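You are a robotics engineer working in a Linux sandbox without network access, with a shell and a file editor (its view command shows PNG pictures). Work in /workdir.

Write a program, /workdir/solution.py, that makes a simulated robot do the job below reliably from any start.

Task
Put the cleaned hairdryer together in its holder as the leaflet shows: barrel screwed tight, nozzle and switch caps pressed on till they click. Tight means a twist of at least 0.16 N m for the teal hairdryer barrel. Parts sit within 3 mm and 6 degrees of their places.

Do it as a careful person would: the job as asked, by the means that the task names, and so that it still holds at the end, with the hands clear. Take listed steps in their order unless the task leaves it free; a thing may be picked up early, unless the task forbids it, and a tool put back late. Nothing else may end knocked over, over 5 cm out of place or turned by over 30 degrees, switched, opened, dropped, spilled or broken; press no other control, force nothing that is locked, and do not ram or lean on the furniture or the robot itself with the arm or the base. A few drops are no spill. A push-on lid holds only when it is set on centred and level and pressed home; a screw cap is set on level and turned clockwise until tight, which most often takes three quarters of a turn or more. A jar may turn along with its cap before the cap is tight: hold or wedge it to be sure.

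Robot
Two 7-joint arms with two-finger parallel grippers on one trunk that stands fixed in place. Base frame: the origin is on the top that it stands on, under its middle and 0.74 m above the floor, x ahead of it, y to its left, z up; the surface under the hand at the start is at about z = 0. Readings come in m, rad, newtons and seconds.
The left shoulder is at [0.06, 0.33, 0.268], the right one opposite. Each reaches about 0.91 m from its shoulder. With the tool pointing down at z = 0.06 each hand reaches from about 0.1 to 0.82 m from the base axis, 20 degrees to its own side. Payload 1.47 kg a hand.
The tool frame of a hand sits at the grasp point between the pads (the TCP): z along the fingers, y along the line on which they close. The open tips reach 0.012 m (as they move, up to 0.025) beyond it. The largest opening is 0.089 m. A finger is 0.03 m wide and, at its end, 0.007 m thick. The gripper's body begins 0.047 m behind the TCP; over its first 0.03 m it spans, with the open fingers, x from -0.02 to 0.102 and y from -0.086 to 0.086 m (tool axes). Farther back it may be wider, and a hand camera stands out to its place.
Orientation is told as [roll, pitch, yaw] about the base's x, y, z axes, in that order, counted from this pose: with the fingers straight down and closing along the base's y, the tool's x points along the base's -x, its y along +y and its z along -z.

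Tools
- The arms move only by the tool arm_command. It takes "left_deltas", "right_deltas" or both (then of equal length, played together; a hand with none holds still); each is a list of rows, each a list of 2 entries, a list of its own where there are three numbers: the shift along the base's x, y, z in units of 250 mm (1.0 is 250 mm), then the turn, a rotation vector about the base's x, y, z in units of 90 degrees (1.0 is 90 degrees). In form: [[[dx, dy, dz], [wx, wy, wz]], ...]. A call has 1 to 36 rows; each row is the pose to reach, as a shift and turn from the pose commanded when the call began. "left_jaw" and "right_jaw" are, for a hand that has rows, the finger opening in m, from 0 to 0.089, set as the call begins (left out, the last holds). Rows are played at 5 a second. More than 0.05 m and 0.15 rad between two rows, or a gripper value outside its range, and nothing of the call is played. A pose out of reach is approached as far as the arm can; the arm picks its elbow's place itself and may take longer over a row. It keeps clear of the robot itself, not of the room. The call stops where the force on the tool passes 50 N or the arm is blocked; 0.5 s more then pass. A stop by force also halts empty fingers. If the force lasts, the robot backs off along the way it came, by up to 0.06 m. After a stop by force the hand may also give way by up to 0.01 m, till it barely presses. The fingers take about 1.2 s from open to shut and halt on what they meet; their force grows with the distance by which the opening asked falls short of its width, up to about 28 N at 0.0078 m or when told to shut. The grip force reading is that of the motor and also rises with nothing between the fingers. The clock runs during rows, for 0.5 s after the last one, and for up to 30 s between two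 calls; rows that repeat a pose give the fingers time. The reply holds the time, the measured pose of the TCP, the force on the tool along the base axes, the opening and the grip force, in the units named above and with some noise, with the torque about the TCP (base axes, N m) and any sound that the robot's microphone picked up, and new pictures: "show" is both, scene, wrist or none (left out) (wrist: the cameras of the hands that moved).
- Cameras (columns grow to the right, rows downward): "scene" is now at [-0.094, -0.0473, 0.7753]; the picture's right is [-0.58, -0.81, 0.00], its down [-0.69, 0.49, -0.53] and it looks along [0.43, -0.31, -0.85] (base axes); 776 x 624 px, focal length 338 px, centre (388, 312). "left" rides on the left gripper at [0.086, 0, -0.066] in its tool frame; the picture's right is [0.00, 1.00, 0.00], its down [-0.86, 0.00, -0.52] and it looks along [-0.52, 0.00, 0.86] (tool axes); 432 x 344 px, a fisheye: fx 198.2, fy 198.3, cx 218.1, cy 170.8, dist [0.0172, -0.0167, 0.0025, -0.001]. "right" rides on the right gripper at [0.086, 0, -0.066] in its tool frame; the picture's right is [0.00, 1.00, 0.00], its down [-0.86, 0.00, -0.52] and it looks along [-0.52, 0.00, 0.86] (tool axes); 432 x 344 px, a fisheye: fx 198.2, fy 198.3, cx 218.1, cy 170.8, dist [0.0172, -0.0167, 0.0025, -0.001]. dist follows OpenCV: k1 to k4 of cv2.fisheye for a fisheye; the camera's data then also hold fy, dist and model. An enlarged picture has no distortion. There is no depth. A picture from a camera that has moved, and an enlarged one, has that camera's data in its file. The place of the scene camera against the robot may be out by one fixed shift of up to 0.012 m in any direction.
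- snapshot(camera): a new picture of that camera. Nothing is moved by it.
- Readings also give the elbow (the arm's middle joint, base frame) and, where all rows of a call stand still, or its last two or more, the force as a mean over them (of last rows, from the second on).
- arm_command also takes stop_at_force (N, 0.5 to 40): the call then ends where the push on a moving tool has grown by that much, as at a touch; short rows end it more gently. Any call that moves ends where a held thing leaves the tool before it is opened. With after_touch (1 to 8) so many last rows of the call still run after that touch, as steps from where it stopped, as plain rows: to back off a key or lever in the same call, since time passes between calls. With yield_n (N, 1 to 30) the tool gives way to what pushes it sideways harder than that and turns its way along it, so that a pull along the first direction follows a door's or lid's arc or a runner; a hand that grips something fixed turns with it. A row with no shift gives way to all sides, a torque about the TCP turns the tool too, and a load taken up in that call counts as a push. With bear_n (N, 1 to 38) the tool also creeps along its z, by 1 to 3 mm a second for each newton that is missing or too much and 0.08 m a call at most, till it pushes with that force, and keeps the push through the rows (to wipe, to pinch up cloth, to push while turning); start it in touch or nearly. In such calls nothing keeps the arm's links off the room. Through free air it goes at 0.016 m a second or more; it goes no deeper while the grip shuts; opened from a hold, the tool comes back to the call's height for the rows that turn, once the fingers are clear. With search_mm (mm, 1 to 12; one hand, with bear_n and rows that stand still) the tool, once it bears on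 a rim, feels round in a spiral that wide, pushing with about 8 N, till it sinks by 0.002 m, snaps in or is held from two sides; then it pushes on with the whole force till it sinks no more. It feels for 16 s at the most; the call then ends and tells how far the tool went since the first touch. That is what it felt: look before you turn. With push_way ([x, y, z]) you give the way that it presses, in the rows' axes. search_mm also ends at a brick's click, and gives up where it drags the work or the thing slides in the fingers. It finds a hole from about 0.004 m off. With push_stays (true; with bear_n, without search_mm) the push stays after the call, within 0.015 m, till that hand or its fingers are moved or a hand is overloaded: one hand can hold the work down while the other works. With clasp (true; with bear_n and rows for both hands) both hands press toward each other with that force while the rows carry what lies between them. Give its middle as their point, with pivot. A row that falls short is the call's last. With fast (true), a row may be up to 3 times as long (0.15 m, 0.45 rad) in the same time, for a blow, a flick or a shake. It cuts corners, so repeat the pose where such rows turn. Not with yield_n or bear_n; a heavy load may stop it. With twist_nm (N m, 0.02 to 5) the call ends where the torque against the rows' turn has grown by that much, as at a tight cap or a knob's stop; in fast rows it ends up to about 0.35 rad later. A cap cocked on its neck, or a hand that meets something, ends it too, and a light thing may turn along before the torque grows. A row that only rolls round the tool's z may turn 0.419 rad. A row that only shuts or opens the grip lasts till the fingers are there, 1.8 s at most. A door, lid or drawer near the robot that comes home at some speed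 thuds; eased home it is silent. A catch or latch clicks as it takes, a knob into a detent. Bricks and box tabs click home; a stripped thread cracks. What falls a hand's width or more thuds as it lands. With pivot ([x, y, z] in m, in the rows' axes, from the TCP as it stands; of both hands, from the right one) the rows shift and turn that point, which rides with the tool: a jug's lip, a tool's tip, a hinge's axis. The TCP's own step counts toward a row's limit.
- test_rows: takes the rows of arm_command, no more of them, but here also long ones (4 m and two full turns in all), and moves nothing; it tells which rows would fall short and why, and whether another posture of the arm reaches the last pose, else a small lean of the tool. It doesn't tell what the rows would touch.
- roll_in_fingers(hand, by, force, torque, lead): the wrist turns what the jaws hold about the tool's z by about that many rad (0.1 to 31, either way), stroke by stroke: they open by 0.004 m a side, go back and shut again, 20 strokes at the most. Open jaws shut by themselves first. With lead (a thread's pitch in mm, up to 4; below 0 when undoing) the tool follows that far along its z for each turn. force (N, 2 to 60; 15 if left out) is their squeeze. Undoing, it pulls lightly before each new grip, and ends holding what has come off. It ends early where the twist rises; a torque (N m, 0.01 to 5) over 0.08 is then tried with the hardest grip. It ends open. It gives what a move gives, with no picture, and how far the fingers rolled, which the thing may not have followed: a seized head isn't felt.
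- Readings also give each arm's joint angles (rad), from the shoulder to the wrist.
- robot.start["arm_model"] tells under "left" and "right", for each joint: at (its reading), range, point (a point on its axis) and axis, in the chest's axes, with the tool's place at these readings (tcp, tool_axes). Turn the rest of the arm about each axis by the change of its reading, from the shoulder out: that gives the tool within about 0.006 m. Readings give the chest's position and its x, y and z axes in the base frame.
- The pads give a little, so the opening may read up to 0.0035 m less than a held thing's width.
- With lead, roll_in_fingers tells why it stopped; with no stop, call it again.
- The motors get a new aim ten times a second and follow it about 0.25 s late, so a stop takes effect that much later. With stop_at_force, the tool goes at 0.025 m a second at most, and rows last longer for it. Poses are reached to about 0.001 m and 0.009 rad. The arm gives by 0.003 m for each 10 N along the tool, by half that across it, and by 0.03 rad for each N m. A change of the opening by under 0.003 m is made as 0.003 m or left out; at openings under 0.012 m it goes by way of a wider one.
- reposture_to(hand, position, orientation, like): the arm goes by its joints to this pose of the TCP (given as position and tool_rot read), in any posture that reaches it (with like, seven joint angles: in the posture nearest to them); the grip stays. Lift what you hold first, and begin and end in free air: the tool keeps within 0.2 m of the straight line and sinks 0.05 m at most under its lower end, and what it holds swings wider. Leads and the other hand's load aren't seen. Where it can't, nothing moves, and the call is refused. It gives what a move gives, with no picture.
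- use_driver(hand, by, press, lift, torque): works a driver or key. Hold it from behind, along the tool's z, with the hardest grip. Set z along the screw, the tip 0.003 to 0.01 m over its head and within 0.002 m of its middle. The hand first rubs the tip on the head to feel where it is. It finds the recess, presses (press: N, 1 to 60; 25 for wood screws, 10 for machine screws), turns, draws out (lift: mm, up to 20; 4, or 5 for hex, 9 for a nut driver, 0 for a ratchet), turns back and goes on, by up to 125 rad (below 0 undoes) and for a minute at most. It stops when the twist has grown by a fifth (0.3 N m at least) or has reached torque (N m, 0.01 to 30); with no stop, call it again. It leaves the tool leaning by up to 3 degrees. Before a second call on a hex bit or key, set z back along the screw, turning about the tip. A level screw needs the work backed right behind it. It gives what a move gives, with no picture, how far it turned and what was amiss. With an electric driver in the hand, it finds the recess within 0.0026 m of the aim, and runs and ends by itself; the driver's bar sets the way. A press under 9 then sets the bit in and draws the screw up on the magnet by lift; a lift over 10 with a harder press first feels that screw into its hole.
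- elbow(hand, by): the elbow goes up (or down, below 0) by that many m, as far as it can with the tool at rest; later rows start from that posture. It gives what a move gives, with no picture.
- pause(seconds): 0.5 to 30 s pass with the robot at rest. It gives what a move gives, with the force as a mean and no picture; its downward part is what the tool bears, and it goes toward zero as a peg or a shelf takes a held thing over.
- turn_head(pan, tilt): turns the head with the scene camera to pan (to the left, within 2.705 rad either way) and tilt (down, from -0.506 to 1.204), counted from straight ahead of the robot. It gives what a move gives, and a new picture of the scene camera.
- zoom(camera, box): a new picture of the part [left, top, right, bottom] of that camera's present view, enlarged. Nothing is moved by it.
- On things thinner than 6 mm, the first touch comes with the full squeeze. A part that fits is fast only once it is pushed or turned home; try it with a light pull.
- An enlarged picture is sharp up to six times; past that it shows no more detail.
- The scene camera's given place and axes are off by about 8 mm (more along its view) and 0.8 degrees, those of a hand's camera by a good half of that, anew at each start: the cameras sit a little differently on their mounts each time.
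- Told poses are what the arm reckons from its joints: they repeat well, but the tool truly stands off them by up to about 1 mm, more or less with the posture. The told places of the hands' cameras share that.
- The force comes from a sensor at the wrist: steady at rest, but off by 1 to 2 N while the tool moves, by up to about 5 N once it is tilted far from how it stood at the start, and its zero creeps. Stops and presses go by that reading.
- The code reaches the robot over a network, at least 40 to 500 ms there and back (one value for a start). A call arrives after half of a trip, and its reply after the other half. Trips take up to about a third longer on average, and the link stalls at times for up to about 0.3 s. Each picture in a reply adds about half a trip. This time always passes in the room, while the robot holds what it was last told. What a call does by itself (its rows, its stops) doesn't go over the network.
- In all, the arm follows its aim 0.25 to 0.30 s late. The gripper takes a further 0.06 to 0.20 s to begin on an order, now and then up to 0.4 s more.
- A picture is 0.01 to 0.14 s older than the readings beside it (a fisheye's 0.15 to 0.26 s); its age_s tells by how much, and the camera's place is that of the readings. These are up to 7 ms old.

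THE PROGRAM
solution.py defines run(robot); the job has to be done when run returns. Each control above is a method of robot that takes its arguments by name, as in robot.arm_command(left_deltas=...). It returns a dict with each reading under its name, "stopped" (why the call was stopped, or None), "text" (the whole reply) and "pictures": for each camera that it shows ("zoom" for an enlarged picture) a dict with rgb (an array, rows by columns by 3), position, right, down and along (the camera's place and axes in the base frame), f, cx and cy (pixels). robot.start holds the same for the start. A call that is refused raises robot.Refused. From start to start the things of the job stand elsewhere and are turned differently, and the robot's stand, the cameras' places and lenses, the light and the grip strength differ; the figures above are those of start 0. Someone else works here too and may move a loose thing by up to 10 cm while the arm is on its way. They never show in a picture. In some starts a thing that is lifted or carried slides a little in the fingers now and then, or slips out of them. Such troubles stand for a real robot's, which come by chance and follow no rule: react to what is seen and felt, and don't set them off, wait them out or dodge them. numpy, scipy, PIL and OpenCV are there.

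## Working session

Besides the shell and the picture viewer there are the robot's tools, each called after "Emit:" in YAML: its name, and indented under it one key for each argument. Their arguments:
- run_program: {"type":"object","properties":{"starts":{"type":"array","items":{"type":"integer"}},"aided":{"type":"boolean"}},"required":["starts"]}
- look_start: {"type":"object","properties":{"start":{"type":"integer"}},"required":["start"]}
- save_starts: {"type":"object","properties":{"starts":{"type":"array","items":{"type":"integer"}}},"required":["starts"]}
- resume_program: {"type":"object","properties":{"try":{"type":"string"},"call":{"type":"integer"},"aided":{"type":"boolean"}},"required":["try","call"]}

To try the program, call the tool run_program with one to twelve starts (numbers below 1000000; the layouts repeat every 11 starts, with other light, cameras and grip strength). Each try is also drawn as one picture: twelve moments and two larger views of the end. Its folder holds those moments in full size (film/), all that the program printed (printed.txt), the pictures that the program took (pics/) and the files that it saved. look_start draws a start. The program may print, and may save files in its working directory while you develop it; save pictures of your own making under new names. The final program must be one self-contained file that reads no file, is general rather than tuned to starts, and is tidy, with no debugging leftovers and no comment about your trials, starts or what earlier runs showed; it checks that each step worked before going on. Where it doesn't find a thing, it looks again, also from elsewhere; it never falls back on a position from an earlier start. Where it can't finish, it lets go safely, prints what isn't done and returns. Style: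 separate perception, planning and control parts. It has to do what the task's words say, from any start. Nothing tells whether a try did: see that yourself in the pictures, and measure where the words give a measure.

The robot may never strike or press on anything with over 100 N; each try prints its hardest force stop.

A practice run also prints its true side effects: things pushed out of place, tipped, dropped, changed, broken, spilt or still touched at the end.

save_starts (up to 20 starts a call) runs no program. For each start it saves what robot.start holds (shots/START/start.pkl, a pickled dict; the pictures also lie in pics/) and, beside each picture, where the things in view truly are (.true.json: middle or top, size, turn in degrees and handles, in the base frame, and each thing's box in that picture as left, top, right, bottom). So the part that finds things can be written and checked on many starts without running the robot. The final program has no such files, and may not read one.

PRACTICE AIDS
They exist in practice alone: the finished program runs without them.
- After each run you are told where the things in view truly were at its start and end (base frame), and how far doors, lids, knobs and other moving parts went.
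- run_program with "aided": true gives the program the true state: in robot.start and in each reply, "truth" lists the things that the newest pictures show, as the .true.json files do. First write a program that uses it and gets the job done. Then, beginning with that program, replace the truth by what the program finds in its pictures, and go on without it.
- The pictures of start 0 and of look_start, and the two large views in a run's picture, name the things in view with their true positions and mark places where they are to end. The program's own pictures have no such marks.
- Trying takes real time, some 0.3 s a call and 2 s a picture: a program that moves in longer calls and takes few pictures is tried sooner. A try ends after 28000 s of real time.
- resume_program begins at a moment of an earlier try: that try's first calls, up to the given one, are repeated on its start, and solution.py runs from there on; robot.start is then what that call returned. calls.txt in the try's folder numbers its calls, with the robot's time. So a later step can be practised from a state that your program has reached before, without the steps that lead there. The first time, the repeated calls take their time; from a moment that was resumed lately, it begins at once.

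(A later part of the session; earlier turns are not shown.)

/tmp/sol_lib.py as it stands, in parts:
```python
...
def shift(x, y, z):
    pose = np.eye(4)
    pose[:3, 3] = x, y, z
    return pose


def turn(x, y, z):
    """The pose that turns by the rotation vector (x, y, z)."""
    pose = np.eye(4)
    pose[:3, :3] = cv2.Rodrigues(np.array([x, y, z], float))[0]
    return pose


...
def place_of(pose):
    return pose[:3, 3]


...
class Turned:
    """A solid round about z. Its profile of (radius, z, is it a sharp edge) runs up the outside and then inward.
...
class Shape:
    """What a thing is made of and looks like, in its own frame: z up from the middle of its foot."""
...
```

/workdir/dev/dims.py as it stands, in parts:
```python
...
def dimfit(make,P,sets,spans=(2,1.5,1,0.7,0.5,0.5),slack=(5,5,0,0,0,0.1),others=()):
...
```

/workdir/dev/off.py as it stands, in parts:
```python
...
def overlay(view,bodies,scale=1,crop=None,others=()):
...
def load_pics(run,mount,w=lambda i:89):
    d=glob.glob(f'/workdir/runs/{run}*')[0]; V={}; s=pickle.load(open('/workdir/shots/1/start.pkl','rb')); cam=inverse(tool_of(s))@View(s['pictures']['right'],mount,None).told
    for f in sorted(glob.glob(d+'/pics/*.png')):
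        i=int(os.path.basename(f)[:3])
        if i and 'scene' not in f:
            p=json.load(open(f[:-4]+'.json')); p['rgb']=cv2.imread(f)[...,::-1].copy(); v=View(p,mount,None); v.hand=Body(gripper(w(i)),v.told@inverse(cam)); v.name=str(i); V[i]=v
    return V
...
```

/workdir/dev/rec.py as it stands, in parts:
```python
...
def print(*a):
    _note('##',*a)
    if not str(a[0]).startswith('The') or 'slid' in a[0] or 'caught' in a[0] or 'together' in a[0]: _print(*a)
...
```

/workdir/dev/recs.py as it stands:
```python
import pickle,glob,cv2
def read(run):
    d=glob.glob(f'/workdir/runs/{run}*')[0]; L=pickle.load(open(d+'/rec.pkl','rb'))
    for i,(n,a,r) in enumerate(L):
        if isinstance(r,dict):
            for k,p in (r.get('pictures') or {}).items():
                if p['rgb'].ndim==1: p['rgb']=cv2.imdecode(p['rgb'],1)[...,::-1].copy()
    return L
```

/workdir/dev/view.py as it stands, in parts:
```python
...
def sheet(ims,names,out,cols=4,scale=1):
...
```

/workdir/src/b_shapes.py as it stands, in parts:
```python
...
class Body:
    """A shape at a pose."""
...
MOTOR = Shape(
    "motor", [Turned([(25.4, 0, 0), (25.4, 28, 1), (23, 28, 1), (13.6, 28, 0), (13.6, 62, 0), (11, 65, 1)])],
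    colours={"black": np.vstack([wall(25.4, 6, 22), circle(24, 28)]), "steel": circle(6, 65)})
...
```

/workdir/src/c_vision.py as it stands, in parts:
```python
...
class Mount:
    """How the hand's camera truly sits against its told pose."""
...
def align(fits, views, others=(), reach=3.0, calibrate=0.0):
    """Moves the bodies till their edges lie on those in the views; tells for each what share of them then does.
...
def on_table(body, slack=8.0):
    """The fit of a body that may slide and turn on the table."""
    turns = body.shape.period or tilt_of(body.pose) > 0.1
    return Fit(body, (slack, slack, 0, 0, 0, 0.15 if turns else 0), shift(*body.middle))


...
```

```bash
cd /workdir && cat src/g_job.py; cat dev/rec.py dev/off.py dev/lg.sh dev/build.sh dev/view.py dev/dims.py
```

```text
# ======================================================================================================================
# The job
# ======================================================================================================================

TRIES = 8  # moves of one part, those that only bring it within better reach included
TIGHT = 0.27  # N m: safely over the 0.16 that the task asks for
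DOWN = [0, 0, -1]
ALL_ROUND = np.array([-2.4, -0.8, 0.8, 2.4])


class Failure(Exception):
    """The job can't go on."""


class Job:
    """Looks, picks and puts in, and checks after each of these that it worked."""

    def __init__(self, robot):
        self.arm, self.idle_arm, self.scene = Arm(robot, "right"), Arm(robot, "left"), Scene()
        self.way = None  # the way down from the ring that the tool is on
        self.move = None  # the move whose part is in the hand
        self.sight = None  # where the last picture showed that part in the tool's frame
        self.last_seen = {}  # the places of parts that have gone missing

    # Getting about

    def descend(self, way):
        """Travels to the top of a way down."""
        self.ascend()
        self.arm.go(self.arm.route(way[1]) + way[1:2])
        self.way = way

    def ascend(self):
        """Goes back to the top of the way that the tool came down."""
        if self.way:
            _, above, near, _ = self.way
            if self.arm.tool[2, 3] < near[2, 3] - 1:
                self.arm.go([near], 12)
            self.arm.go([above], 30)
            self.way = None

    def clear_idle_arm(self):
        arm = self.idle_arm
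        here = ring_place(arm.tool, arm.base)
        arm.go(swing((*here[:2], 280), (70 * DEG, here[1], 280), height=max(320, arm.tool[2, 3]), base=arm.base))

    # Looking

    def scan(self, azimuths, far):
        """Goes round the ring, and at each azimuth yields a view of the table: near the arm's base, or far from it."""
        self.ascend()
        for azimuth in np.clip(azimuths, *AZIMUTHS):
            pose = station(azimuth, radius=330, lean=-22 * DEG) if far else station(azimuth)
            route = self.arm.route(pose)
            self.arm.go((route if self.arm.tool[2, 3] < TRAVEL_Z - 20 else route[1:])[:-1] + [pose])
            yield self.arm.view_of(BASE + toward(azimuth) * (450 if far else 255), 190)

    def survey(self, offset=0.0):
        """Looks over the whole table for all that isn't found yet. The holder also serves to measure the camera's mount."""
        scene, wide = self.scene, []
        scene.overview = list(self.scan(np.linspace(*AZIMUTHS, 7) + offset, far=False))
        for view in self.scan(np.linspace(*AZIMUTHS[::-1], 8) + offset, far=True):
            scene.overview.append(view)
            wide.append(self.arm.wide_view())
        if HOLDER in scene.fixed:
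            scene.find_parts()
        elif scene.find_holder():
            holder = scene.fixed[HOLDER]
            over = tool_pose(holder.place + UP * TRAVEL_Z, bearing(holder.place - BASE))
            self.arm.go(self.arm.route(over) + [over])
            close = self.look_around(holder, 140, ALL_ROUND)
            scene.calibrate(scene.overview + close, reach=8)
            scene.find_parts()
            scene.calibrate(scene.overview + close, reach=3)
            scene.find_boards(wide)

    def look_around(self, body, height, twists):
        """Views of a body from straight above its foot, with the wrist at each of the twists."""
        arm, place, views = self.arm, np.append(body.place[:2], height), []
        azimuth = bearing(place - BASE)
        arm.go([moved(arm.tool, UP * (height - arm.tool[2, 3]))], 20)
        self.way = [None, tool_pose((*place[:2], TRAVEL_Z), azimuth), arm.tool, arm.tool]
        for twist in twists if ring_place(arm.tool)[1] < np.mean(twists) else twists[::-1]:
            arm.go([tool_pose(place, azimuth + angle) for angle in np.linspace(ring_place(arm.tool)[1], twist, 3)[1:]])
            views.append(arm.view_of(body.middle, body.shape.radius + 15))
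        return views

    def search_near(self, part, place):
        """Looks for a part around a place, from three sides."""
        azimuths = bearing(place - BASE) + np.array([-20, 0, 20]) * DEG
        radius = apart(place, BASE)
        views = [view for far in (False, True) if (radius > 270 if far else radius < 450) for view in self.scan(azimuths, far)]
        return self.scene.find(part, views, place, 180)

    def locate(self, part):
        """Makes sure that the part's place is known."""
        if part in self.last_seen and part not in self.scene.loose:
            self.search_near(part, self.last_seen[part])
        for offset in (10 * DEG, -7 * DEG):
            if part not in self.scene.loose:
                self.survey(offset)
        if part not in self.scene.loose:
            raise Failure(f"the {part.name} is nowhere to be seen")

    def lose(self, part, place):
        self.scene.loose.pop(part, None)
        self.last_seen[part] = place

    def check_surroundings(self, body):
        """From above a part, checks that it and its neighbours are still where they were."""
        way, changed = self.way, []
        for old in self.scene.gone(self.arm.view_of(body.middle, 200)):
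            self.lose(old.shape, old.middle)
            if self.search_near(old.shape, old.middle) and apart(self.scene.loose[old.shape].middle, old.middle) < 5:
                self.scene.loose[old.shape] = old
            else:
                changed.append(old.shape.name)
        if changed:
            raise Setback(f"moved from its place: {', '.join(changed)}")
        if self.way is None:
            self.descend(way)

    def view_of_load(self):
        load = self.move.load
        return self.arm.view_of(apply(self.arm.tool @ load.pose, load.shape.middle), load.shape.radius + 12)

    def check_load(self):
        """Looks whether the part has slid in the fingers, and by how much."""
        load = self.move.load
        sight, share = pose_in_hand(Body(load.shape, self.sight), self.view_of_load(), self.scene.bodies())
        slide = sight @ inverse(self.sight)
        slid = np.linalg.norm(apply(slide, load.points) - load.points, axis=1).max()
        if share < 0.35:
            raise Setback(f"the {load.shape.name} no longer sits in the fingers as it did")
        if slid > 1.2:
            print(f"The {load.shape.name} has slid by {slid:.1f} mm in the fingers.")
            load.pose, self.sight = slide @ load.pose, sight

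    # Handling

    def pick(self, move):
        arm, scene, part = self.arm, self.scene, move.load.shape
        body = scene.loose[part]
        self.ascend()
        arm.jaws(move.grip.opening)
        self.descend(move.fetch)
        self.check_surroundings(body)
        arm.go([move.fetch[2]], 25)
        views, expected = [arm.view_of(body.middle, part.radius + 15)], body.middle
        if not scene.confirms(body, views):
            self.lose(part, expected)
            raise Setback(f"the {part.name} is not where it was")
        if apart(body.middle, expected) > 5:
            raise Setback(f"the {part.name} has shifted")
        tool = body.pose @ inverse(move.load.pose)
        self.way = way_down(tool, backed(tool))
        arm.settle(backed(tool))
        if arm.feel(backed(tool, 1), force=5, step=5):
            raise Setback(f"the fingers met something on their way to the {part.name}")
        arm.settle(tool)
        arm.jaws(0)
        if not -4 < arm.opening - move.grip.width < 2:
            width = arm.opening
            arm.jaws(move.grip.opening)
            self.lose(part, body.middle)
            raise Setback(f"the fingers closed to {width:.0f} mm, not on the {part.name}")
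        self.move = move
        del scene.loose[part]
        views.append(self.view_of_load())
        align([on_table(body, 2)], views, scene.bodies(), reach=2)
        held = inverse(arm.tool) @ body.pose
        move.load.pose = moved(held, (0, -apply(held, move.grip.point)[1], 0))
        self.sight = pose_in_hand(move.load, views[-1], scene.bodies(), search=False)[0]

    def bring(self, goal):
        """Carries the part to the end of its way but for the last descent; gives the tool's pose at the goal."""
        way = self.move.bring
        if self.way is not way:
            self.descend(way)
        self.arm.go([way[2]], 25)
        self.check_load()
        return goal @ inverse(self.move.load.pose)

    def load_pose(self):
        return self.arm.tool @ self.move.load.pose

    def release(self):
        """Lets go of the part and draws back; gives the part as it was left."""
        body = Body(self.move.load.shape, self.load_pose())
        self.arm.jaws(self.move.grip.opening)
        self.move = None
        self.arm.go([moved(self.arm.tool, UP * 25)], 6)
        return body

    def set_down(self, goal):
        tool = self.bring(goal)
        self.arm.settle(moved(tool, UP * 10))
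        touched = self.arm.feel(moved(tool, UP * -10), force=4, step=2)
        if not touched or self.load_pose()[2, 3] > goal[2, 3] + 8:
            raise Setback("the part did not come down on the table")
        body = self.release()
        body.pose = moved(goal, (body.place - place_of(goal)) * (1, 1, 0))
        self.scene.loose[body.shape] = body

    def put_in(self, step, goal):
        """Lowers the part till it rests on what is under it, feeling for the way in where it catches on a rim."""
        arm = self.arm
        for _ in range(3):
            tool = self.bring(goal)
            arm.settle(moved(tool, UP * (step.entry - step.seat + 4)))
            arm.feel(moved(tool, UP * -4), force=6, step=2.5)
            for _ in range(3):
                gap = self.load_pose()[2, 3] - step.seat - step.touch
                if gap < 2.5:
                    return
                print(f"The {step.part.name} has caught {gap:.1f} mm too high.")
                arm.follow([arm.tool] * 5, bear_n=8, search_mm=3, push_way=DOWN)
                if self.load_pose()[2, 3] - step.seat - step.touch > gap - 1.5:
                    break
            arm.go([moved(arm.tool, UP * (self.way[2][2, 3] - arm.tool[2, 3]))], 8)
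        raise Setback(f"the {step.part.name} does not go in")

    def press_home(self, step):
        """Presses harder and harder till the part clicks."""
        arm = self.arm
        for force in (10, 16, 22, 28, 33, 38):
            if "snap" in arm.heard:
                break
            arm.follow([arm.tool] * 6, bear_n=force, push_way=DOWN)
        if "snap" not in arm.heard:
            arm.feel(moved(arm.tool, UP * -30), force=40, step=1.0)
        if "snap" not in arm.heard:
            raise Setback(f"the {step.part.name} did not click")
        print(f"The {step.part.name} has clicked home.")

    def screw_tight(self, axis):
        """Turns the barrel clockwise about the axis, stroke by stroke, and then little by little till it is tight."""
        arm, opening = self.arm, self.move.grip.opening

        def turned(angle):
            return shift(*axis) @ turn(0, 0, -angle) @ shift(*-axis) @ arm.tool

        def regrip():
            arm.jaws(opening)
            arm.follow([turned(-angle) for angle in np.arange(0.13, arm.wrist_turn + MOST_TWIST, 0.13)] or [arm.tool])
            arm.settle(tool_pose((*axis[:2], arm.tool[2, 3]), heading_of(arm.tool)))
            zero = arm.reading("ft_torque")[2]
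            arm.jaws(0)
            self.move.load.pose = inverse(arm.tool) @ shift(*axis[:2], self.load_pose()[2, 3])
            return zero

        for _ in range(8):
            stroke = np.arange(0.145, min(MOST_TWIST - arm.wrist_turn, 5.3), 0.145)
            snug = arm.follow([turned(angle) for angle in stroke] or [arm.tool], bear_n=4, twist_nm=0.1)
            zero = regrip()
            for _ in range(25 if snug else 0):
                arm.follow([turned(0.04)] * 2)
                twist = arm.reading("ft_torque")[2] - zero
                if twist >= TIGHT:
                    print(f"The barrel is tight at {twist:.2f} N m.")
                    return
        raise Setback("the barrel does not get tight")

    def inspect(self, step, body):
        """Looks at a part that was put in, from several sides; tells whether it sits in its place."""
        arm, scene, part = self.arm, self.scene, step.part
        height = 40 + max(other.points[:, 2].max() for other in (body, *scene.fixed.values()))
        twist = np.clip(ring_place(self.way[-1])[1], -1.7, 1.7)
        views = self.look_around(body, height, ALL_ROUND if part is HOUSING else twist + np.array([-0.8, 0.8]))
        body.pose = shift(*body.place[:2], step.seat) @ turn(0, 0, bearing(body.pose[:3, 0]))
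        others = scene.bodies()
        if part is HOUSING:
            align([on_table(body, 2), on_table(scene.fixed[HOLDER], 2)], views, scene.loose.values(), calibrate=0.15)
        free = Body(part, body.pose)
        share = align([Fit(free, (3, 3, 5, 0.04, 0.04, 0.08 * bool(part.period)))], views, others, reach=4)[0]
        align([on_table(body, 2)], views, others)
        seat = seat_of(step, scene)
        off = np.linalg.norm(free.middle - apply(seat, part.middle))
        print(f"The {part.name} sits {off:.1f} mm and {tilt_of(free.pose) / DEG:.1f} degrees off its place.", share, free.place - place_of(seat), body.place - place_of(seat))
        scene.fixed[part] = body

    def recover(self, step):
        """After a setback, sets down what is still in the hand, or notes where it was lost."""
        arm, move = self.arm, self.move
        if move:
            arm.jaws(0)
            if arm.opening < move.grip.width - 5:
                self.lose(step.part, place_of(arm.tool) * (1, 1, 0))
                self.move = None
                arm.jaws(move.grip.opening)
                return
            self.ascend()
            planner = Planner(self.scene, step, arm.reaches)
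            if not any(planner.completes(move, bring(move)) for bring in (planner.to_stand, planner.to_lie)):
                raise Failure(f"there is no room to set the {step.part.name} down")
            self.set_down(move.goal)

    def do(self, step):
        failed = []
        for _ in range(TRIES):
            move = None
            try:
                self.recover(step)
                self.ascend()
                self.locate(step.part)
                move = Planner(self.scene, step, self.arm.reaches).next_move(failed)
                if move is None:
                    raise Failure(f"the {step.part.name} can't be taken hold of where it is")
                goal = move.goal
                self.pick(move)
                if not move.seats:
                    self.set_down(goal)
                    continue
                self.arm.heard = ""
                self.put_in(step, goal)
                if step.fastening == "snap":
                    self.press_home(step)
                if step.fastening == "screw":
                    self.screw_tight(place_of(goal))
                self.inspect(step, self.release())
                return
            except Setback as setback:
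                print(f"Setback: {setback}.")
                failed += move.fetch[-1:] if move else []
        raise Failure(f"the {step.part.name} did not get into its place in {TRIES} moves")

    def run(self):
        self.clear_idle_arm()
        for offset in (0, 10 * DEG, -7 * DEG):
            if HOLDER not in self.scene.fixed:
                self.survey(offset)
        if HOLDER not in self.scene.fixed:
            raise Failure("the holder is nowhere to be seen")
        for step in STEPS:
            self.do(step)

    def withdraw(self):
        self.ascend()
        self.arm.go(self.arm.route(station(-90 * DEG)))


def run(robot):
    job = Job(robot)
    try:
        job.run()
        print("The hairdryer is put together.")
    except (Failure, Setback, robot.Refused) as trouble:
        print(f"Stopped: {trouble}. Not done: {', '.join(s.part.name for s in STEPS if s.part not in job.scene.fixed)}.")
    job.withdraw()


# ---- dev recorder
import pickle as _pickle, time as _time, traceback as _tb
np.set_printoptions(precision=2,suppress=True,linewidth=200)
_LOG=[]; _N=[0]; _print=print
def _note(*a): _LOG.append('%d '%_N[0]+' '.join(str(x) for x in a))
def print(*a):
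    _note('##',*a)
    if not str(a[0]).startswith('The') or 'slid' in a[0] or 'caught' in a[0] or 'together' in a[0]: _print(*a)
class _Rec:
    def __init__(s,robot): s._r=robot; s.start=robot.start; s.Refused=robot.Refused; s.log=[('start',{},robot.start)]
    def __getattr__(s,n):
        f=getattr(s._r,n)
        def call(**k):
            try: r=f(**k)
            except s.Refused as e:
                s.log.append((n,k,str(e))); _N[0]+=1; _note('REFUSED',e); raise
            s.log.append((n,k,r)); _N[0]+=1
            if n=='test_rows' and 'every row' not in r['text']: _note('test:',r['text'][:300].replace('\n',' | '))
            if n=='arm_command':
                x=[l for l in r['text'].split('\n') if not l.startswith(('left','right','chest','head ','time'))]
                o={a:b for a,b in k.items() if 'deltas' not in a}
                if x or o: _note('  cmd',o,np.array(r['right_position'])*1000,'F',r['right_contact_force'],'T',r['right_ft_torque'],'w',r['right_grip_width'],'q7',r['right_joint angles'][6],x)
            return r
        return call
def _wrap(owner,name,say):
    f=owner[name] if isinstance(owner,dict) else getattr(owner,name)
    def g(*a,**k):
        r=f(*a,**k); say(r,*a,**k); return r
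    if isinstance(owner,dict): owner[name]=g
    else: setattr(owner,name,g)
def _p(T): return '%s h%.0f l%.0f tw%.0f'%(place_of(T).round(),heading_of(T)/DEG,lean_of(T)/DEG,ring_place(T)[1]/DEG)
_wrap(Scene,'confirms',lambda r,s,b,v,*a,**k: (len(v)==1 or r) and _note('confirms',b.shape.name,b.middle,'tilt %.0f'%(tilt_of(b.pose)/DEG),'merit %.2f c %.2f'%(r,certainty(b,v,s.bodies(but=b.shape)))))
_wrap(Scene,'find',lambda r,s,p,*a: r or _note('NOT FOUND',p.name))
_wrap(Scene,'gone',lambda r,s,v,*a: _note('overview',[(b.shape.name,round(certainty(b,[v],s.bodies(but=b.shape)),2)) for b in s.loose.values() if v.frames(v.project(b.middle),20)]))
_wrap(Scene,'calibrate',lambda r,s,v,**k: _note('mount',place_of(v[0].mount.error),turn_between(np.eye(4),v[0].mount.error)*1000))
_wrap(Job,'inspect',lambda r,s,st,*a: st.part is HOUSING and _note('mount',place_of(s.arm.mount.error),turn_between(np.eye(4),s.arm.mount.error)*1000))
_wrap(Planner,'next_move',lambda m,s,*a: _note('PLAN',s.step.part.name,m and (_p(m.fetch[-1]),'->',_p(m.bring[-1]),m.seats),'cpu %.0f'%_time.process_time()))
_wrap(globals(),'pose_in_hand',lambda r,load,*a,**k: _note('in hand',load.shape.name,'share %.2f'%r[1],'at',apply(r[0],load.shape.middle),'change',apply(r[0],load.shape.middle)-load.middle,turn_between(load.pose,r[0])/DEG))
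_run=run
def run(robot):
    R=_Rec(robot); t=_time.process_time()
    try: _run(R)
    except Exception:
        _note(_tb.format_exc()); _print(_tb.format_exc()[-600:])
    finally:
        if not hasattr(robot,'replay'): _pickle.dump([(n,a,{**r,'pictures':{k:{**p,'rgb':cv2.imencode('.jpg',p['rgb'][...,::-1].copy(),[cv2.IMWRITE_JPEG_QUALITY,98,cv2.IMWRITE_JPEG_SAMPLING_FACTOR,cv2.IMWRITE_JPEG_SAMPLING_FACTOR_444])[1].ravel()} for k,p in (r.get('pictures') or {}).items()}} if isinstance(r,dict) else r) for n,a,r in R.log],open('rec.pkl','wb'))
        open('dev.txt','w').write('\n'.join(_LOG)+'\n'); _print('cpu %.0f s, calls %d'%(_time.process_time()-t,len(R.log)-1))
# offline helpers: loads the src parts and recorded runs
import glob,pickle,sys,time,os
_src=''.join(open(f).read() for f in sorted(glob.glob('/workdir/src/[a-z]_*.py')))
open('/tmp/sol_lib.py','w').write(_src); sys.path.insert(0,'/tmp')
from sol_lib import *
from view import sheet
from recs import read
np.set_printoptions(precision=2,suppress=True,linewidth=170)
def tool_of(r,h='right'):
    T=np.eye(4); T[:3,:3]=Rotation.from_euler('xyz',r[h+'_tool_rot']).as_matrix(); return shift(*np.array(r[h+'_position'])*1000)@T@turn(0,np.pi,0)
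def load(run,mount=None):
    L=read(run); mount=mount or Mount(); V={}; truth={}
    for i,(n,a,r) in enumerate(L):
        if not isinstance(r,dict): continue
        if 'right_position' in r: hand=Body(gripper(round(r['right_grip_width']*1000)),tool_of(r))
        for t in r.get('truth') or []: truth.setdefault(t['name'],t)
        for k,p in (r.get('pictures') or {}).items():
            if i and k!='scene' and a.get('camera')!='scene': V[i]=View(p,mount,hand); V[i].truth=r.get('truth'); V[i].name=str(i)
    return L,V,truth
def load_old(run,mount,w=89):
    V={}
    for l in pickle.load(open(f'/workdir/runs/{run}/log.pkl','rb')):
        if l.get('pose') is None: continue
        T=shift(*l['pose'][0]*1000); T[:3,:3]=l['pose'][1]; v=View(l['pic'],mount,Body(gripper(w),T)); v.name=l['name']; v.truth=l.get('truth'); V[l['name']]=v
    return V
def true_body(shape,truth):
    truth=list(truth.values()) if isinstance(truth,dict) else truth
    key=shape.name.replace(' cap',' switch cap'); t=[t for t in truth if key in t['name']]
    if not t: return None
    t=t[0]; c=np.array(t['centre'])*1000; T=shift(*c)@turn(0,0,t['yaw']*DEG)
    T=T@shift(-62 if shape is HOUSING else 0,0,-t['size'][2]*500)
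    if abs(T[2,3])<1.2: T[2,3]=0
    b=Body(shape,T); b.tilt=t['tilt']; b.centre=c; return b
def overlay(view,bodies,scale=1,crop=None,others=()):
    im=cv2.resize(view.rgb,None,fx=scale,fy=scale,interpolation=cv2.INTER_CUBIC); us=[]
    for b in bodies:
        p,w=outline(b,view.eye,[b,view.hand,*others]); u=(view.project(p)+0.5)*scale-0.5; us.append(u)
        for a in u:
            if np.abs(a).max()<1e4: cv2.circle(im,(int(a[0]*16),int(a[1]*16)),14,(0,255,0),-1,cv2.LINE_AA,4)
    if crop:
        c=np.vstack(us); c=((c.min(0)+c.max(0))/2).astype(int); im=cv2.getRectSubPix(im,(crop,crop),(float(c[0]),float(c[1])))
    return im
import json
def load_pics(run,mount,w=lambda i:89):
    d=glob.glob(f'/workdir/runs/{run}*')[0]; V={}; s=pickle.load(open('/workdir/shots/1/start.pkl','rb')); cam=inverse(tool_of(s))@View(s['pictures']['right'],mount,None).told
    for f in sorted(glob.glob(d+'/pics/*.png')):
        i=int(os.path.basename(f)[:3])
        if i and 'scene' not in f:
            p=json.load(open(f[:-4]+'.json')); p['rgb']=cv2.imread(f)[...,::-1].copy(); v=View(p,mount,None); v.hand=Body(gripper(w(i)),v.told@inverse(cam)); v.name=str(i); V[i]=v
    return V
def mt(M): return np.r_[place_of(M.error),turn_between(np.eye(4),M.error)*1000]
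#!/bin/bash
# lg.sh RUN [grep -v pattern]: short dev log
cut -c1-${W:-210} /workdir/runs/$1*/dev.txt | grep -v "right_jaw': 0.0[1-9]\|stop_at_force': 5\|overview\|^4[0-9] confirms" | sed -E 's/\["?.?stopped in row/[row/; s/the commanded pose.*//; s/\(right hand\)//; s/  +/ /g; s/the force on the tool changed by as much as was asked/TOUCH/' | grep -v "${2:-XXXX}"
#!/bin/bash
cd /workdir
if [ "$1" = clean ]; then cat src/[a-z]_*.py > solution.py; else cat src/[a-z]_*.py dev/rec.py > solution.py; fi
python3 -m py_compile solution.py && wc -l solution.py
import pickle,sys,numpy as np,cv2
from PIL import Image, ImageDraw
def sheet(ims,names,out,cols=4,scale=1):
    w=max(i.shape[1] for i in ims);h=max(i.shape[0] for i in ims)
    w=int(w*scale);h=int(h*scale)
    W=Image.new('RGB',(w*min(cols,len(ims)),h*((len(ims)+cols-1)//cols)))
    d=ImageDraw.Draw(W)
    for i,(im,n) in enumerate(zip(ims,names)):
        I=Image.fromarray(im)
        if scale!=1: I=I.resize((int(im.shape[1]*scale),int(im.shape[0]*scale)),Image.LANCZOS)
        W.paste(I,((i%cols)*w,(i//cols)*h)); d.text(((i%cols)*w+3,(i//cols)*h+3),str(n),fill=(255,255,0))
    W.save(out)
if __name__=='__main__':
    L=pickle.load(open(sys.argv[1],'rb'))
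    idx=eval(sys.argv[2]) if len(sys.argv)>2 else range(len(L))
    sheet([L[i]['pic']['rgb'] for i in idx],[f"{i} {L[i]['name']} f={L[i]['pic']['f']:.0f}" for i in idx],'/workdir/pics/v.png',cols=int(sys.argv[3]) if len(sys.argv)>3 else 4,scale=float(sys.argv[4]) if len(sys.argv)>4 else 1)
from off import *
def dimfit(make,P,sets,spans=(2,1.5,1,0.7,0.5,0.5),slack=(5,5,0,0,0,0.1),others=()):
    # sets: list of [pose, views]; fits the dimensions P
    P=dict(P); keys=list(P)
    for span in spans:
        S=make(**P); D=[(make(**{**P,k:P[k]+1e-3}).edges[:,:3]-S.edges[:,:3])*1e3 for k in keys]
        rows=[]
        for si,st in enumerate(sets):
            B=Body(S,st[0]); f=Fit(B,slack)
            for v in st[1]:
                E=S.edges; sight=apply(inverse(B.pose),v.eye)-E[:,:3]; l,r=(E[:,6:9]*sight).sum(1)>0,(E[:,9:12]*sight).sum(1)>0
                idx=np.flatnonzero((l!=r)|(l&(E[:,12]>0))); p=apply(B.pose,E[idx,:3]); ok=in_sight(p,v.eye,[B,v.hand,*others])&v.frames(v.project(p)); idx=idx[ok]
                o=edge_misses(f,v,[v.hand,*others],span)
                if not o: continue
                J=np.zeros((len(idx),6*len(sets))); J[:,6*si:6*si+6]=o[3]*f.slack
                rows.append((o[0],o[1],o[2],np.c_[np.array([((d[idx]@B.pose[:3,:3].T)*o[3][:,:3]).sum(1) for d in D]).T*2,J]))
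        m,w,t,J=(np.concatenate(c) for c in zip(*rows)); x=np.zeros(J.shape[1])
        for _ in range(6):
            tr=w/(t**2+(m-J@x)**2)/10; Hs=J.T*tr@J+np.eye(len(x)); x=np.linalg.solve(Hs,J.T@(tr*m))
        for k,d in zip(keys,x): P[k]+=2*d
        for si,st in enumerate(sets):
            f=Fit(Body(S,st[0]),slack); f.set(x[len(keys)+6*si:][:6]*f.slack); st[0]=f.body.pose
    sd=2*np.sqrt(np.diag(np.linalg.inv(Hs)))
    print(S.name,' '.join(f'{k}={P[k]:.2f}({e:.1f})' for k,e in zip(keys,sd)),'share %.2f'%np.mean(w*(np.abs(m-J@x)<2*t)))
    return make(**P)
```

```bash
cd /workdir && W=200 dev/lg.sh 020 | head -90; ls runs/020*/pics | wc -l; ls runs/020*; nproc; free -g
```

```text
49 mount [0.36 3.88 3.22] [-7.91 -2.76 -2.68]
49 mount [0.2 4.11 3.09] [-6.92 -2.29 -3.06]
52 PLAN housing ('[ 183. -123. 30.] h84 l-0 tw25', '->', '[ 336. -145. 42.] h270 l-0 tw-124', True) cpu 35
57 confirms housing [ 184.53 -117.42 26.75] tilt 0 merit 1.61 c 0.81
65 cmd {'right_jaw': 0.0} [ 184. -124. 30.3] F [0.0, -0.6, 2.9] T [-0.03, 0.18, -0.04] w 0.032 q7 -0.831 []
66 in hand housing share 0.84 at [6.5 0.23 3.26] change [ 0.01 0.21 -0.31] [ 0.01 -0.59 0. ]
71 in hand housing share 0.89 at [ 6.81 -0.03 2.67] change [ 0.32 -0.27 -0.58] [-0.02 0.08 0. ]
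75 cmd {'stop_at_force': 6} [ 336. -143.5 42.1] F [-0.5, 0.2, 1.2] T [-0.17, 0.08, -0.06] w 0.032 q7 1.398 [row 15 : TOUCH;
86 ## The housing sits 0.3 mm and 0.3 degrees off its place. 0.821163244999181 [0.63 0.09 0.03] [0.89 0.11 0. ]
86 mount [0.18 3.7 3.48] [-7.76 -1.67 -2.64]
89 PLAN filter ('[183. 35. 35.] h75 l-0 tw7', '->', '[337. -90. 51.] h45 l-0 tw4', True) cpu 39
94 confirms filter [183.86 34.47 10.45] tilt 0 merit 2.00 c 1.02
102 cmd {'right_jaw': 0.0} [184.6 34.2 35.2] F [-0.1, -0.1, -0.1] T [0.02, -0.02, 0.01] w 0.0128 q7 -0.82 []
103 in hand filter share 0.85 at [ 0.14 0.35 24.46] change [ 0.06 0.35 -0.29] [-0.04 -0.42 0. ]
108 in hand filter share 0.77 at [ 0.34 0.43 24.56] change [0.2 0.08 0.11] [-0.01 -0.49 0. ]
112 cmd {'stop_at_force': 6} [337.8 -89.7 50.9] F [-0.3, -0.5, 1.3] T [-0.01, 0.06, 0.01] w 0.0128 q7 -0.529 [row 25 : TOUCH;
119 ## The filter sits 1.2 mm and 0.0 degrees off its place. 0.0 [ 1.2 -0.06 0. ] [ 1.2 -0.06 0. ]
122 PLAN motor ('[92. 53. 74.] h45 l15 tw-23', '->', '[ 245. -557. 74.] h-45 l15 tw5', False) cpu 41
127 confirms motor [90.61 50.16 32.5 ] tilt 0 merit 1.39 c 0.75
133 cmd {'right_jaw': 0.0} [92.5 51.8 74.5] F [0.4, 0.1, 0.2] T [0.04, 0.06, -0.02] w 0.0268 q7 -0.079 []
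134 in hand motor share 0.62 at [ 8.9 0.32 41.02] change [ 0.26 0.32 -0.16] [-0.1 -0.43 0. ]
139 in hand motor share 0.62 at [ 8.46 0.24 41.16] change [-0.44 -0.08 0.14] [ 0.02 0.98 -0. ]
143 cmd {'stop_at_force': 4} [ 244.1 -557. 74.1] F [0.1, 0.5, 0.2] T [-0.02, 0.03, 0.01] w 0.0268 q7 -0.096 [row 8 : TOUCH;
149 PLAN motor ('[ 243. -555. 74.] h-45 l-0 tw6', '->', '[337. -90. 94.] h45 l0 tw4', True) cpu 42
154 confirms motor [ 242.35 -555.5 32.5 ] tilt 0 merit 0.00 c 0.74
154 ## Setback: the motor is not where it was.
167 confirms motor [ 242.72 -555.28 32.5 ] tilt 0 merit 1.55 c 0.76
169 PLAN motor ('[ 243. -555. 74.] h-75 l-0 tw-24', '->', '[337. -90. 94.] h45 l0 tw4', True) cpu 43
174 confirms motor [ 242.19 -555.36 32.5 ] tilt 0 merit 0.00 c 0.76
174 ## Setback: the motor is not where it was.
187 confirms motor [ 242.64 -555.35 32.5 ] tilt 0 merit 1.58 c 0.77
189 PLAN motor ('[ 243. -555. 74.] h-15 l-0 tw36', '->', '[337. -90. 94.] h45 l-0 tw4', True) cpu 44
194 confirms motor [ 242.62 -555.35 32.5 ] tilt 0 merit 0.00 c 0.81
194 ## Setback: the motor is not where it was.
207 confirms motor [ 242.75 -555.31 32.5 ] tilt 0 merit 1.55 c 0.77
209 PLAN motor ('[ 243. -555. 74.] h255 l-0 tw-54', '->', '[337. -90. 94.] h45 l-0 tw4', True) cpu 46
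214 confirms motor [ 242.41 -554.95 32.5 ] tilt 0 merit 0.00 c 0.82
214 ## Setback: the motor is not where it was.
227 confirms motor [ 242.72 -555.2 32.5 ] tilt 0 merit 1.55 c 0.76
229 PLAN motor ('[ 243. -555. 74.] h15 l-0 tw66', '->', '[337. -90. 94.] h45 l0 tw4', True) cpu 47
234 confirms motor [ 242.68 -555.3 32.5 ] tilt 0 merit 0.00 c 0.82
234 ## Setback: the motor is not where it was.
247 confirms motor [ 242.63 -555.28 32.5 ] tilt 0 merit 1.57 c 0.77
249 PLAN motor ('[ 243. -555. 74.] h225 l-0 tw-84', '->', '[337. -90. 94.] h45 l-0 tw4', True) cpu 48
254 confirms motor [ 242.65 -554.97 32.5 ] tilt 0 merit 0.00 c 0.80
254 ## Setback: the motor is not where it was.
267 confirms motor [ 242.57 -555.23 32.5 ] tilt 0 merit 1.55 c 0.76
269 PLAN motor ('[ 243. -555. 74.] h45 l-0 tw96', '->', '[337. -90. 94.] h45 l-0 tw4', True) cpu 50
274 confirms motor [ 243.02 -555.48 32.5 ] tilt 0 merit 0.00 c 0.80
274 ## Setback: the motor is not where it was.
274 ## Stopped: the motor did not get into its place in 8 moves. Not done: motor, coil, sleeve, barrel, grille, nozzle, red cap, blue cap.
196
calls.txt
dev.txt
film
film.png
pics
printed.txt
solution.py
2
               total        used        free      shared  buff/cache   available
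Mem:               3           0           3           0           0           3
Swap:              0           0           0
```

```bash
cd /workdir && ls runs/020*/pics/*.png | xargs -n1 basename | tr '\n' ' '; head -c 600 runs/020*/calls.txt; cat > dev/t11.py <<'E'
from off import *
M=Mount(); M.error=shift(0.18,3.7,3.48)@turn(-7.76e-3,-1.67e-3,-2.64e-3)
V=load_pics('020',M,w=lambda i:38)
for i,v in V.items():
    if i>25: print(i,place_of(v.hand.pose).round(),int(v.focus[0]),end=' | ')
E
cd dev && python3 t11.py
```

```text
000_left.png 000_right.png 000_scene.png 004_zoom.png 007_zoom.png 009_zoom.png 011_zoom.png 014_zoom.png 016_zoom.png 019_zoom.png 021_zoom.png 022_right.png 025_zoom.png 026_right.png 028_zoom.png 029_right.png 032_zoom.png 033_right.png 035_zoom.png 036_right.png 039_zoom.png 040_right.png 042_zoom.png 043_right.png 046_zoom.png 047_right.png 053_zoom.png 055_zoom.png 058_zoom.png 060_zoom.png 067_zoom.png 070_zoom.png 080_zoom.png 087_zoom.png 098_zoom.png 100_zoom.png 103_zoom.png 105_zoom.png 112_zoom.png 114_zoom.png 125_zoom.png 131_zoom.png 141_zoom.png 143_zoom.png 150_zoom.png 152_zoom.png 160_zoom.png 166_zoom.png 180_zoom.png 182_zoom.png 185_zoom.png 188_zoom.png 190_zoom.png 192_zoom.png 194_zoom.png 196_zoom.png 202_zoom.png 204_zoom.png 207_zoom.png 209_zoom.png 211_zoom.png 213_zoom.png 216_zoom.png 218_zoom.png 223_zoom.png 225_zoom.png 228_zoom.png 231_zoom.png 233_zoom.png 235_zoom.png 237_zoom.png 239_zoom.png 244_zoom.png 247_zoom.png 250_zoom.png 252_zoom.png 254_zoom.png 256_zoom.png 258_zoom.png 260_zoom.png 266_zoom.png 268_zoom.png 271_zoom.png 273_zoom.png 275_zoom.png 277_zoom.png 280_zoom.png 282_zoom.png 287_zoom.png 289_zoom.png 292_zoom.png 294_zoom.png 297_zoom.png 299_zoom.png 301_zoom.png 303_zoom.png 308_zoom.png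 310_zoom.png 1 5.9 s arm_command
2 10.4 s arm_command
3 10.7 s zoom
4 12.8 s arm_command
5 13.1 s zoom
6 15.2 s arm_command
7 15.5 s zoom
8 17.7 s arm_command
9 18.0 s zoom
10 20.2 s arm_command
11 20.4 s zoom
12 22.6 s arm_command
13 22.8 s zoom
14 25.0 s arm_command
15 25.3 s zoom
16 27.2 s arm_command
17 27.5 s zoom
18 27.9 s snapshot
19 30.8 s arm_command
20 31.1 s zoom
21 31.5 s snapshot
22 34.5 s arm_command
23 34.7 s zoom
24 35.1 s snapshot
25 38.1 s arm_command
26 38.3 s zoom
27 38.7 s snapshot
28 41.6 s arm_command
29 41.9 s zoom
30 42.3 s snapshot
31 45.3 s arm_command
32 45.6 s zoom
33 46.0 s sn26 [ 298. -101.  270.] 198 | 28 [ 370. -218.  270.] 314 | 29 [ 370. -217.  270.] 198 | 32 [ 389. -352.  270.] 314 | 33 [ 389. -352.  270.] 198 | 35 [ 351. -485.  269.] 312 | 36 [ 351. -485.  269.] 198 | 39 [ 263. -589.  269.] 314 | 40 [ 263. -589.  270.] 198 | 42 [ 140. -649.  270.] 314 | 43 [ 140. -649.  270.] 198 | 46 [   3. -655.  270.] 315 | 47 [   3. -655.  270.] 198 | 53 [336. -89. 140.] 205 | 55 [335. -90. 140.] 224 | 58 [336. -90. 140.] 313 | 60 [336. -89. 140.] 233 | 67 [ 184. -123.  270.] 239 | 70 [ 184. -124.  101.] 244 | 80 [ 184. -124.   30.] 174 | 87 [ 336. -145.   92.] 174 | 98 [337. -88. 105.] 133 | 100 [336. -88. 105.] 100 | 103 [337. -88. 105.] 277 | 105 [337. -89. 105.] 100 | 112 [184.  36. 270.] 259 | 114 [184.  34. 105.] 877 | 125 [185.  34.  35.] 606 | 131 [337. -89. 126.] 604 | 141 [338. -90. 105.] 815 | 143 [337. -90. 105.] 818 | 150 [105.  65. 270.] 226 | 152 [106.  66. 141.] 683 | 160 [93. 52. 74.] 486 | 166 [ 244. -556.  114.] 487 | 180 [ 243. -555.  270.] 238 | 182 [ 241. -555.  144.] 703 | 185 [ 158. -613.  269.] 336 | 188 [ 249. -562.  270.] 336 | 190 [ 317. -483.  270.] 336 | 192 [ 167. -642.  270.] 307 | 194 [ 268. -585.  270.] 304 | 196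 [ 343. -499.  269.] 305 | 202 [ 243. -555.  270.] 237 | 204 [ 242. -555.  143.] 705 | 207 [ 157. -613.  270.] 336 | 209 [ 250. -563.  270.] 337 | 211 [ 317. -484.  270.] 335 | 213 [ 167. -642.  270.] 307 | 216 [ 269. -585.  269.] 306 | 218 [ 343. -500.  270.] 305 | 223 [ 242. -556.  270.] 236 | 225 [ 243. -555.  143.] 704 | 228 [ 158. -613.  270.] 336 | 231 [ 249. -563.  270.] 336 | 233 [ 317. -484.  270.] 338 | 235 [ 168. -642.  270.] 306 | 237 [ 268. -586.  270.] 305 | 239 [ 342. -500.  270.] 307 | 244 [ 243. -555.  270.] 235 | 247 [ 244. -554.  144.] 704 | 250 [ 157. -613.  270.] 337 | 252 [ 250. -562.  270.] 337 | 254 [ 317. -484.  269.] 337 | 256 [ 167. -642.  270.] 306 | 258 [ 268. -585.  270.] 304 | 260 [ 342. -500.  269.] 306 | 266 [ 243. -556.  270.] 237 | 268 [ 242. -554.  143.] 704 | 271 [ 158. -613.  269.] 337 | 273 [ 249. -562.  270.] 336 | 275 [ 318. -484.  270.] 337 | 277 [ 167. -642.  270.] 306 | 280 [ 268. -586.  270.] 306 | 282 [ 342. -500.  269.] 306 | 287 [ 243. -555.  270.] 236 | 289 [ 243. -555.  143.] 705 | 292 [ 158. -613.  269.] 336 | 294 [ 249. -563.  270.] 339 | 297 [ 317. -484.  270.] 335 | 299 [ 167. -641.  270.] 305 | 301 [ 268. -586.  269.] 306 | 303 [ 343. -500.  270.] 307 | 308 [ 242. -554.  270.] 236 | 310 [ 243. -555.  143.] 704 | 
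```

```bash
cd /workdir && cat > dev/t11.py <<'E'
from off import *
M=Mount(); M.error=shift(0.18,3.7,3.48)@turn(-7.76e-3,-1.67e-3,-2.64e-3)
V=load_pics('020',M,w=lambda i:27 if i in(160,166) else 38)
B=Body(MOTOR,shift(242.6,-555.3,0))
vs=[V[i] for i in (182,204,225,247,268,289,310)]
print(align([on_table(B)],vs),B.place)
B2=Body(MOTOR,shift(90.6,50.2,0)); print(align([on_table(B2)],[V[152],V[160]]),B2.place)
sheet([V[182].rgb,V[160].rgb,V[141].rgb,overlay(V[182],[B]),overlay(V[160],[B2]),V[125].rgb],range(6),'/workdir/pics/v.png',cols=3,scale=1.2)
E
cd dev && python3 t11.py
```

```text
[0.5] [ 242.44 -555.32    0.  ]
[0.54] [90.88 50.    0.  ]
```

View /workdir/pics/v.png

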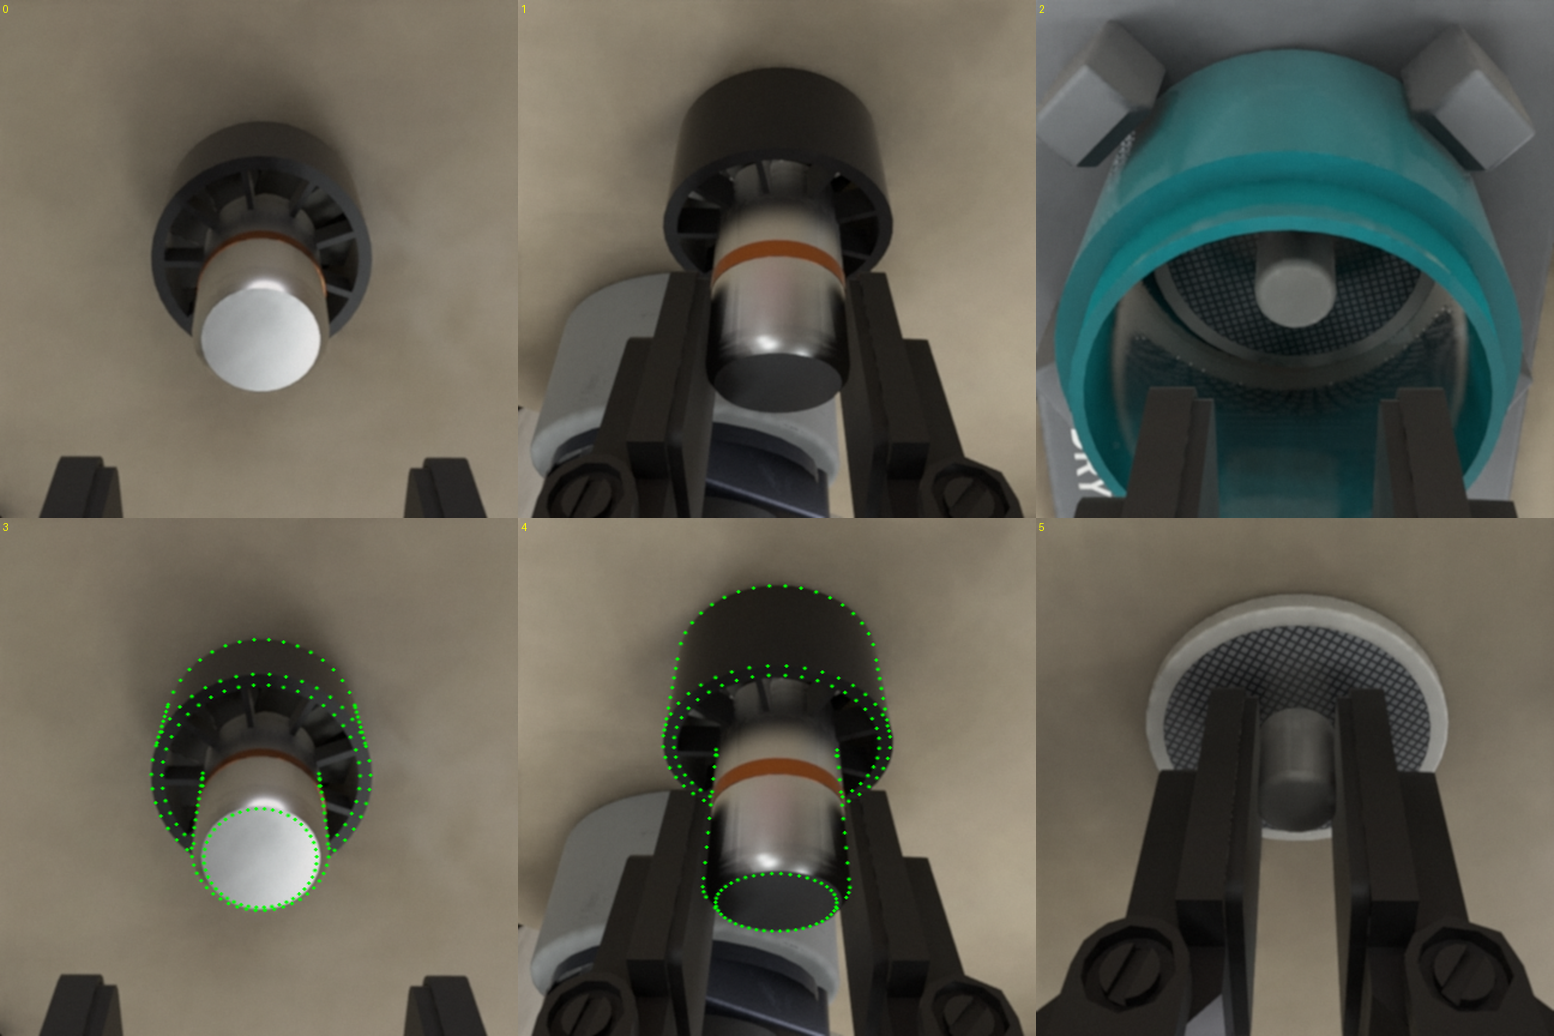

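```bash
cd /workdir && cat > dev/t11.py <<'E'
from dims import *
M=Mount(); M.error=shift(0.18,3.7,3.48)@turn(-7.76e-3,-1.67e-3,-2.64e-3)
V=load_pics('020',M,w=lambda i:27 if i in(160,166) else 38)
vs=[V[i] for i in (182,204,225,247,268,289,310)]
def make(R,h,ri,rc,b0,b1,zc,rt,H):
    return Shape('motor',[Turned([(R,0,0),(R,h,1),(ri,h,1),(rc,h,0),(rc,b0,1),(rc,b1,1),(rc,zc,0),(rt,H,1)])])
import sol_lib
sol_lib.SAMPLING=3.5
dimfit(make,dict(R=25.4,h=28,ri=23,rc=13.6,b0=41,b1=45,zc=62,rt=11,H=65),[[shift(242.5,-555.3,0),vs],[shift(90.9,50,0),[V[152]]],[shift(90.9,50,0),[V[160]]]],slack=(3,3,0,0,0,0))
E
cd dev && python3 t11.py
```

```text
motor R=25.47(0.0) h=28.37(0.1) ri=22.45(0.0) rc=13.74(0.0) b0=41.73(0.2) b1=45.61(0.2) zc=60.42(0.3) rt=11.55(0.0) H=64.73(0.1) share 0.76
```

```bash
cd /workdir && cat dev/recs.py dev/replay.py dev/rv.py; ls runs; ls runs/019*; cat runs/020*/pics/004_zoom.json; tail -5 runs/020*/printed.txt | cut -c1-300
```

```text
import pickle,glob,cv2
def read(run):
    d=glob.glob(f'/workdir/runs/{run}*')[0]; L=pickle.load(open(d+'/rec.pkl','rb'))
    for i,(n,a,r) in enumerate(L):
        if isinstance(r,dict):
            for k,p in (r.get('pictures') or {}).items():
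                if p['rgb'].ndim==1: p['rgb']=cv2.imdecode(p['rgb'],1)[...,::-1].copy()
    return L
# replay(run, upto): runs the current src on the recorded replies; returns the Job at that call
from off import *
import sol_lib
class Stop(BaseException): pass
class Replay:
    class Refused(Exception): pass
    replay=True
    def __init__(s,L,upto): s.L=L; s.i=0; s.start=L[0][2]; s.upto=upto
    def __getattr__(s,n):
        def call(**k):
            if s.i>=s.upto or s.i+1>=len(s.L) or s.L[s.i+1][0]!=n: print('replay ends at',s.i,n); raise Stop
            s.i+=1; return s.L[s.i][2]
        return call
def replay(run,upto=10**6):
    L=read(run); job=Job(Replay(L,upto))
    try: job.run()
    except Stop: pass
    return job
# view pictures of a recorded run: rv.py RUN "indices expr" cols scale
import pickle,sys,glob
from view import sheet
from recs import read
def pics(run):
    L=read(run)
    return [(i,k,p) for i,(n,a,r) in enumerate(L) if isinstance(r,dict) and i for k,p in (r.get('pictures') or {}).items()]
if __name__=='__main__':
    P=pics(sys.argv[1]); sel=[(i,k,p) for i,k,p in P if eval(sys.argv[2])]
    sheet([p['rgb'] for i,k,p in sel],[f"{i} f={p['f']:.0f}" for i,k,p in sel],'/workdir/pics/v.png',cols=int(sys.argv[3]),scale=float(sys.argv[4]))
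002_start1
003_start1
004_start1
005_start1
006_start0
007_start1
008_start1
009_start1
010_start1
011_start1
012_start1
013_start1
014_start1
015_start1
016_start20
017_start26
017_start27
017_start34
018_start12
019_start22
019_start23
019_start38
020_start23
runs/019_start22:
calls.txt
dev.txt
film
film.png
pics
printed.txt
solution.py

runs/019_start23:
calls.txt
dev.txt
film
film.png
pics
printed.txt
solution.py

runs/019_start38:
calls.txt
dev.txt
film
film.png
pics
printed.txt
solution.py
{"position": [-0.0071, -0.7106, 0.336], "right": [-0.9847, 0.1744, 0.0014], "down": [0.15, 0.8428, 0.5167], "along": [0.0889, 0.5091, -0.8561], "f": 345.4, "cx": 216.4, "cy": 301.3, "age_s": 0.232}Setback: the motor is not where it was.
Setback: the motor is not where it was.
Setback: the motor is not where it was.
Stopped: the motor did not get into its place in 8 moves. Not done: motor, coil, sleeve, barrel, grille, nozzle, red cap, blue cap.
cpu 50 s, calls 276
```

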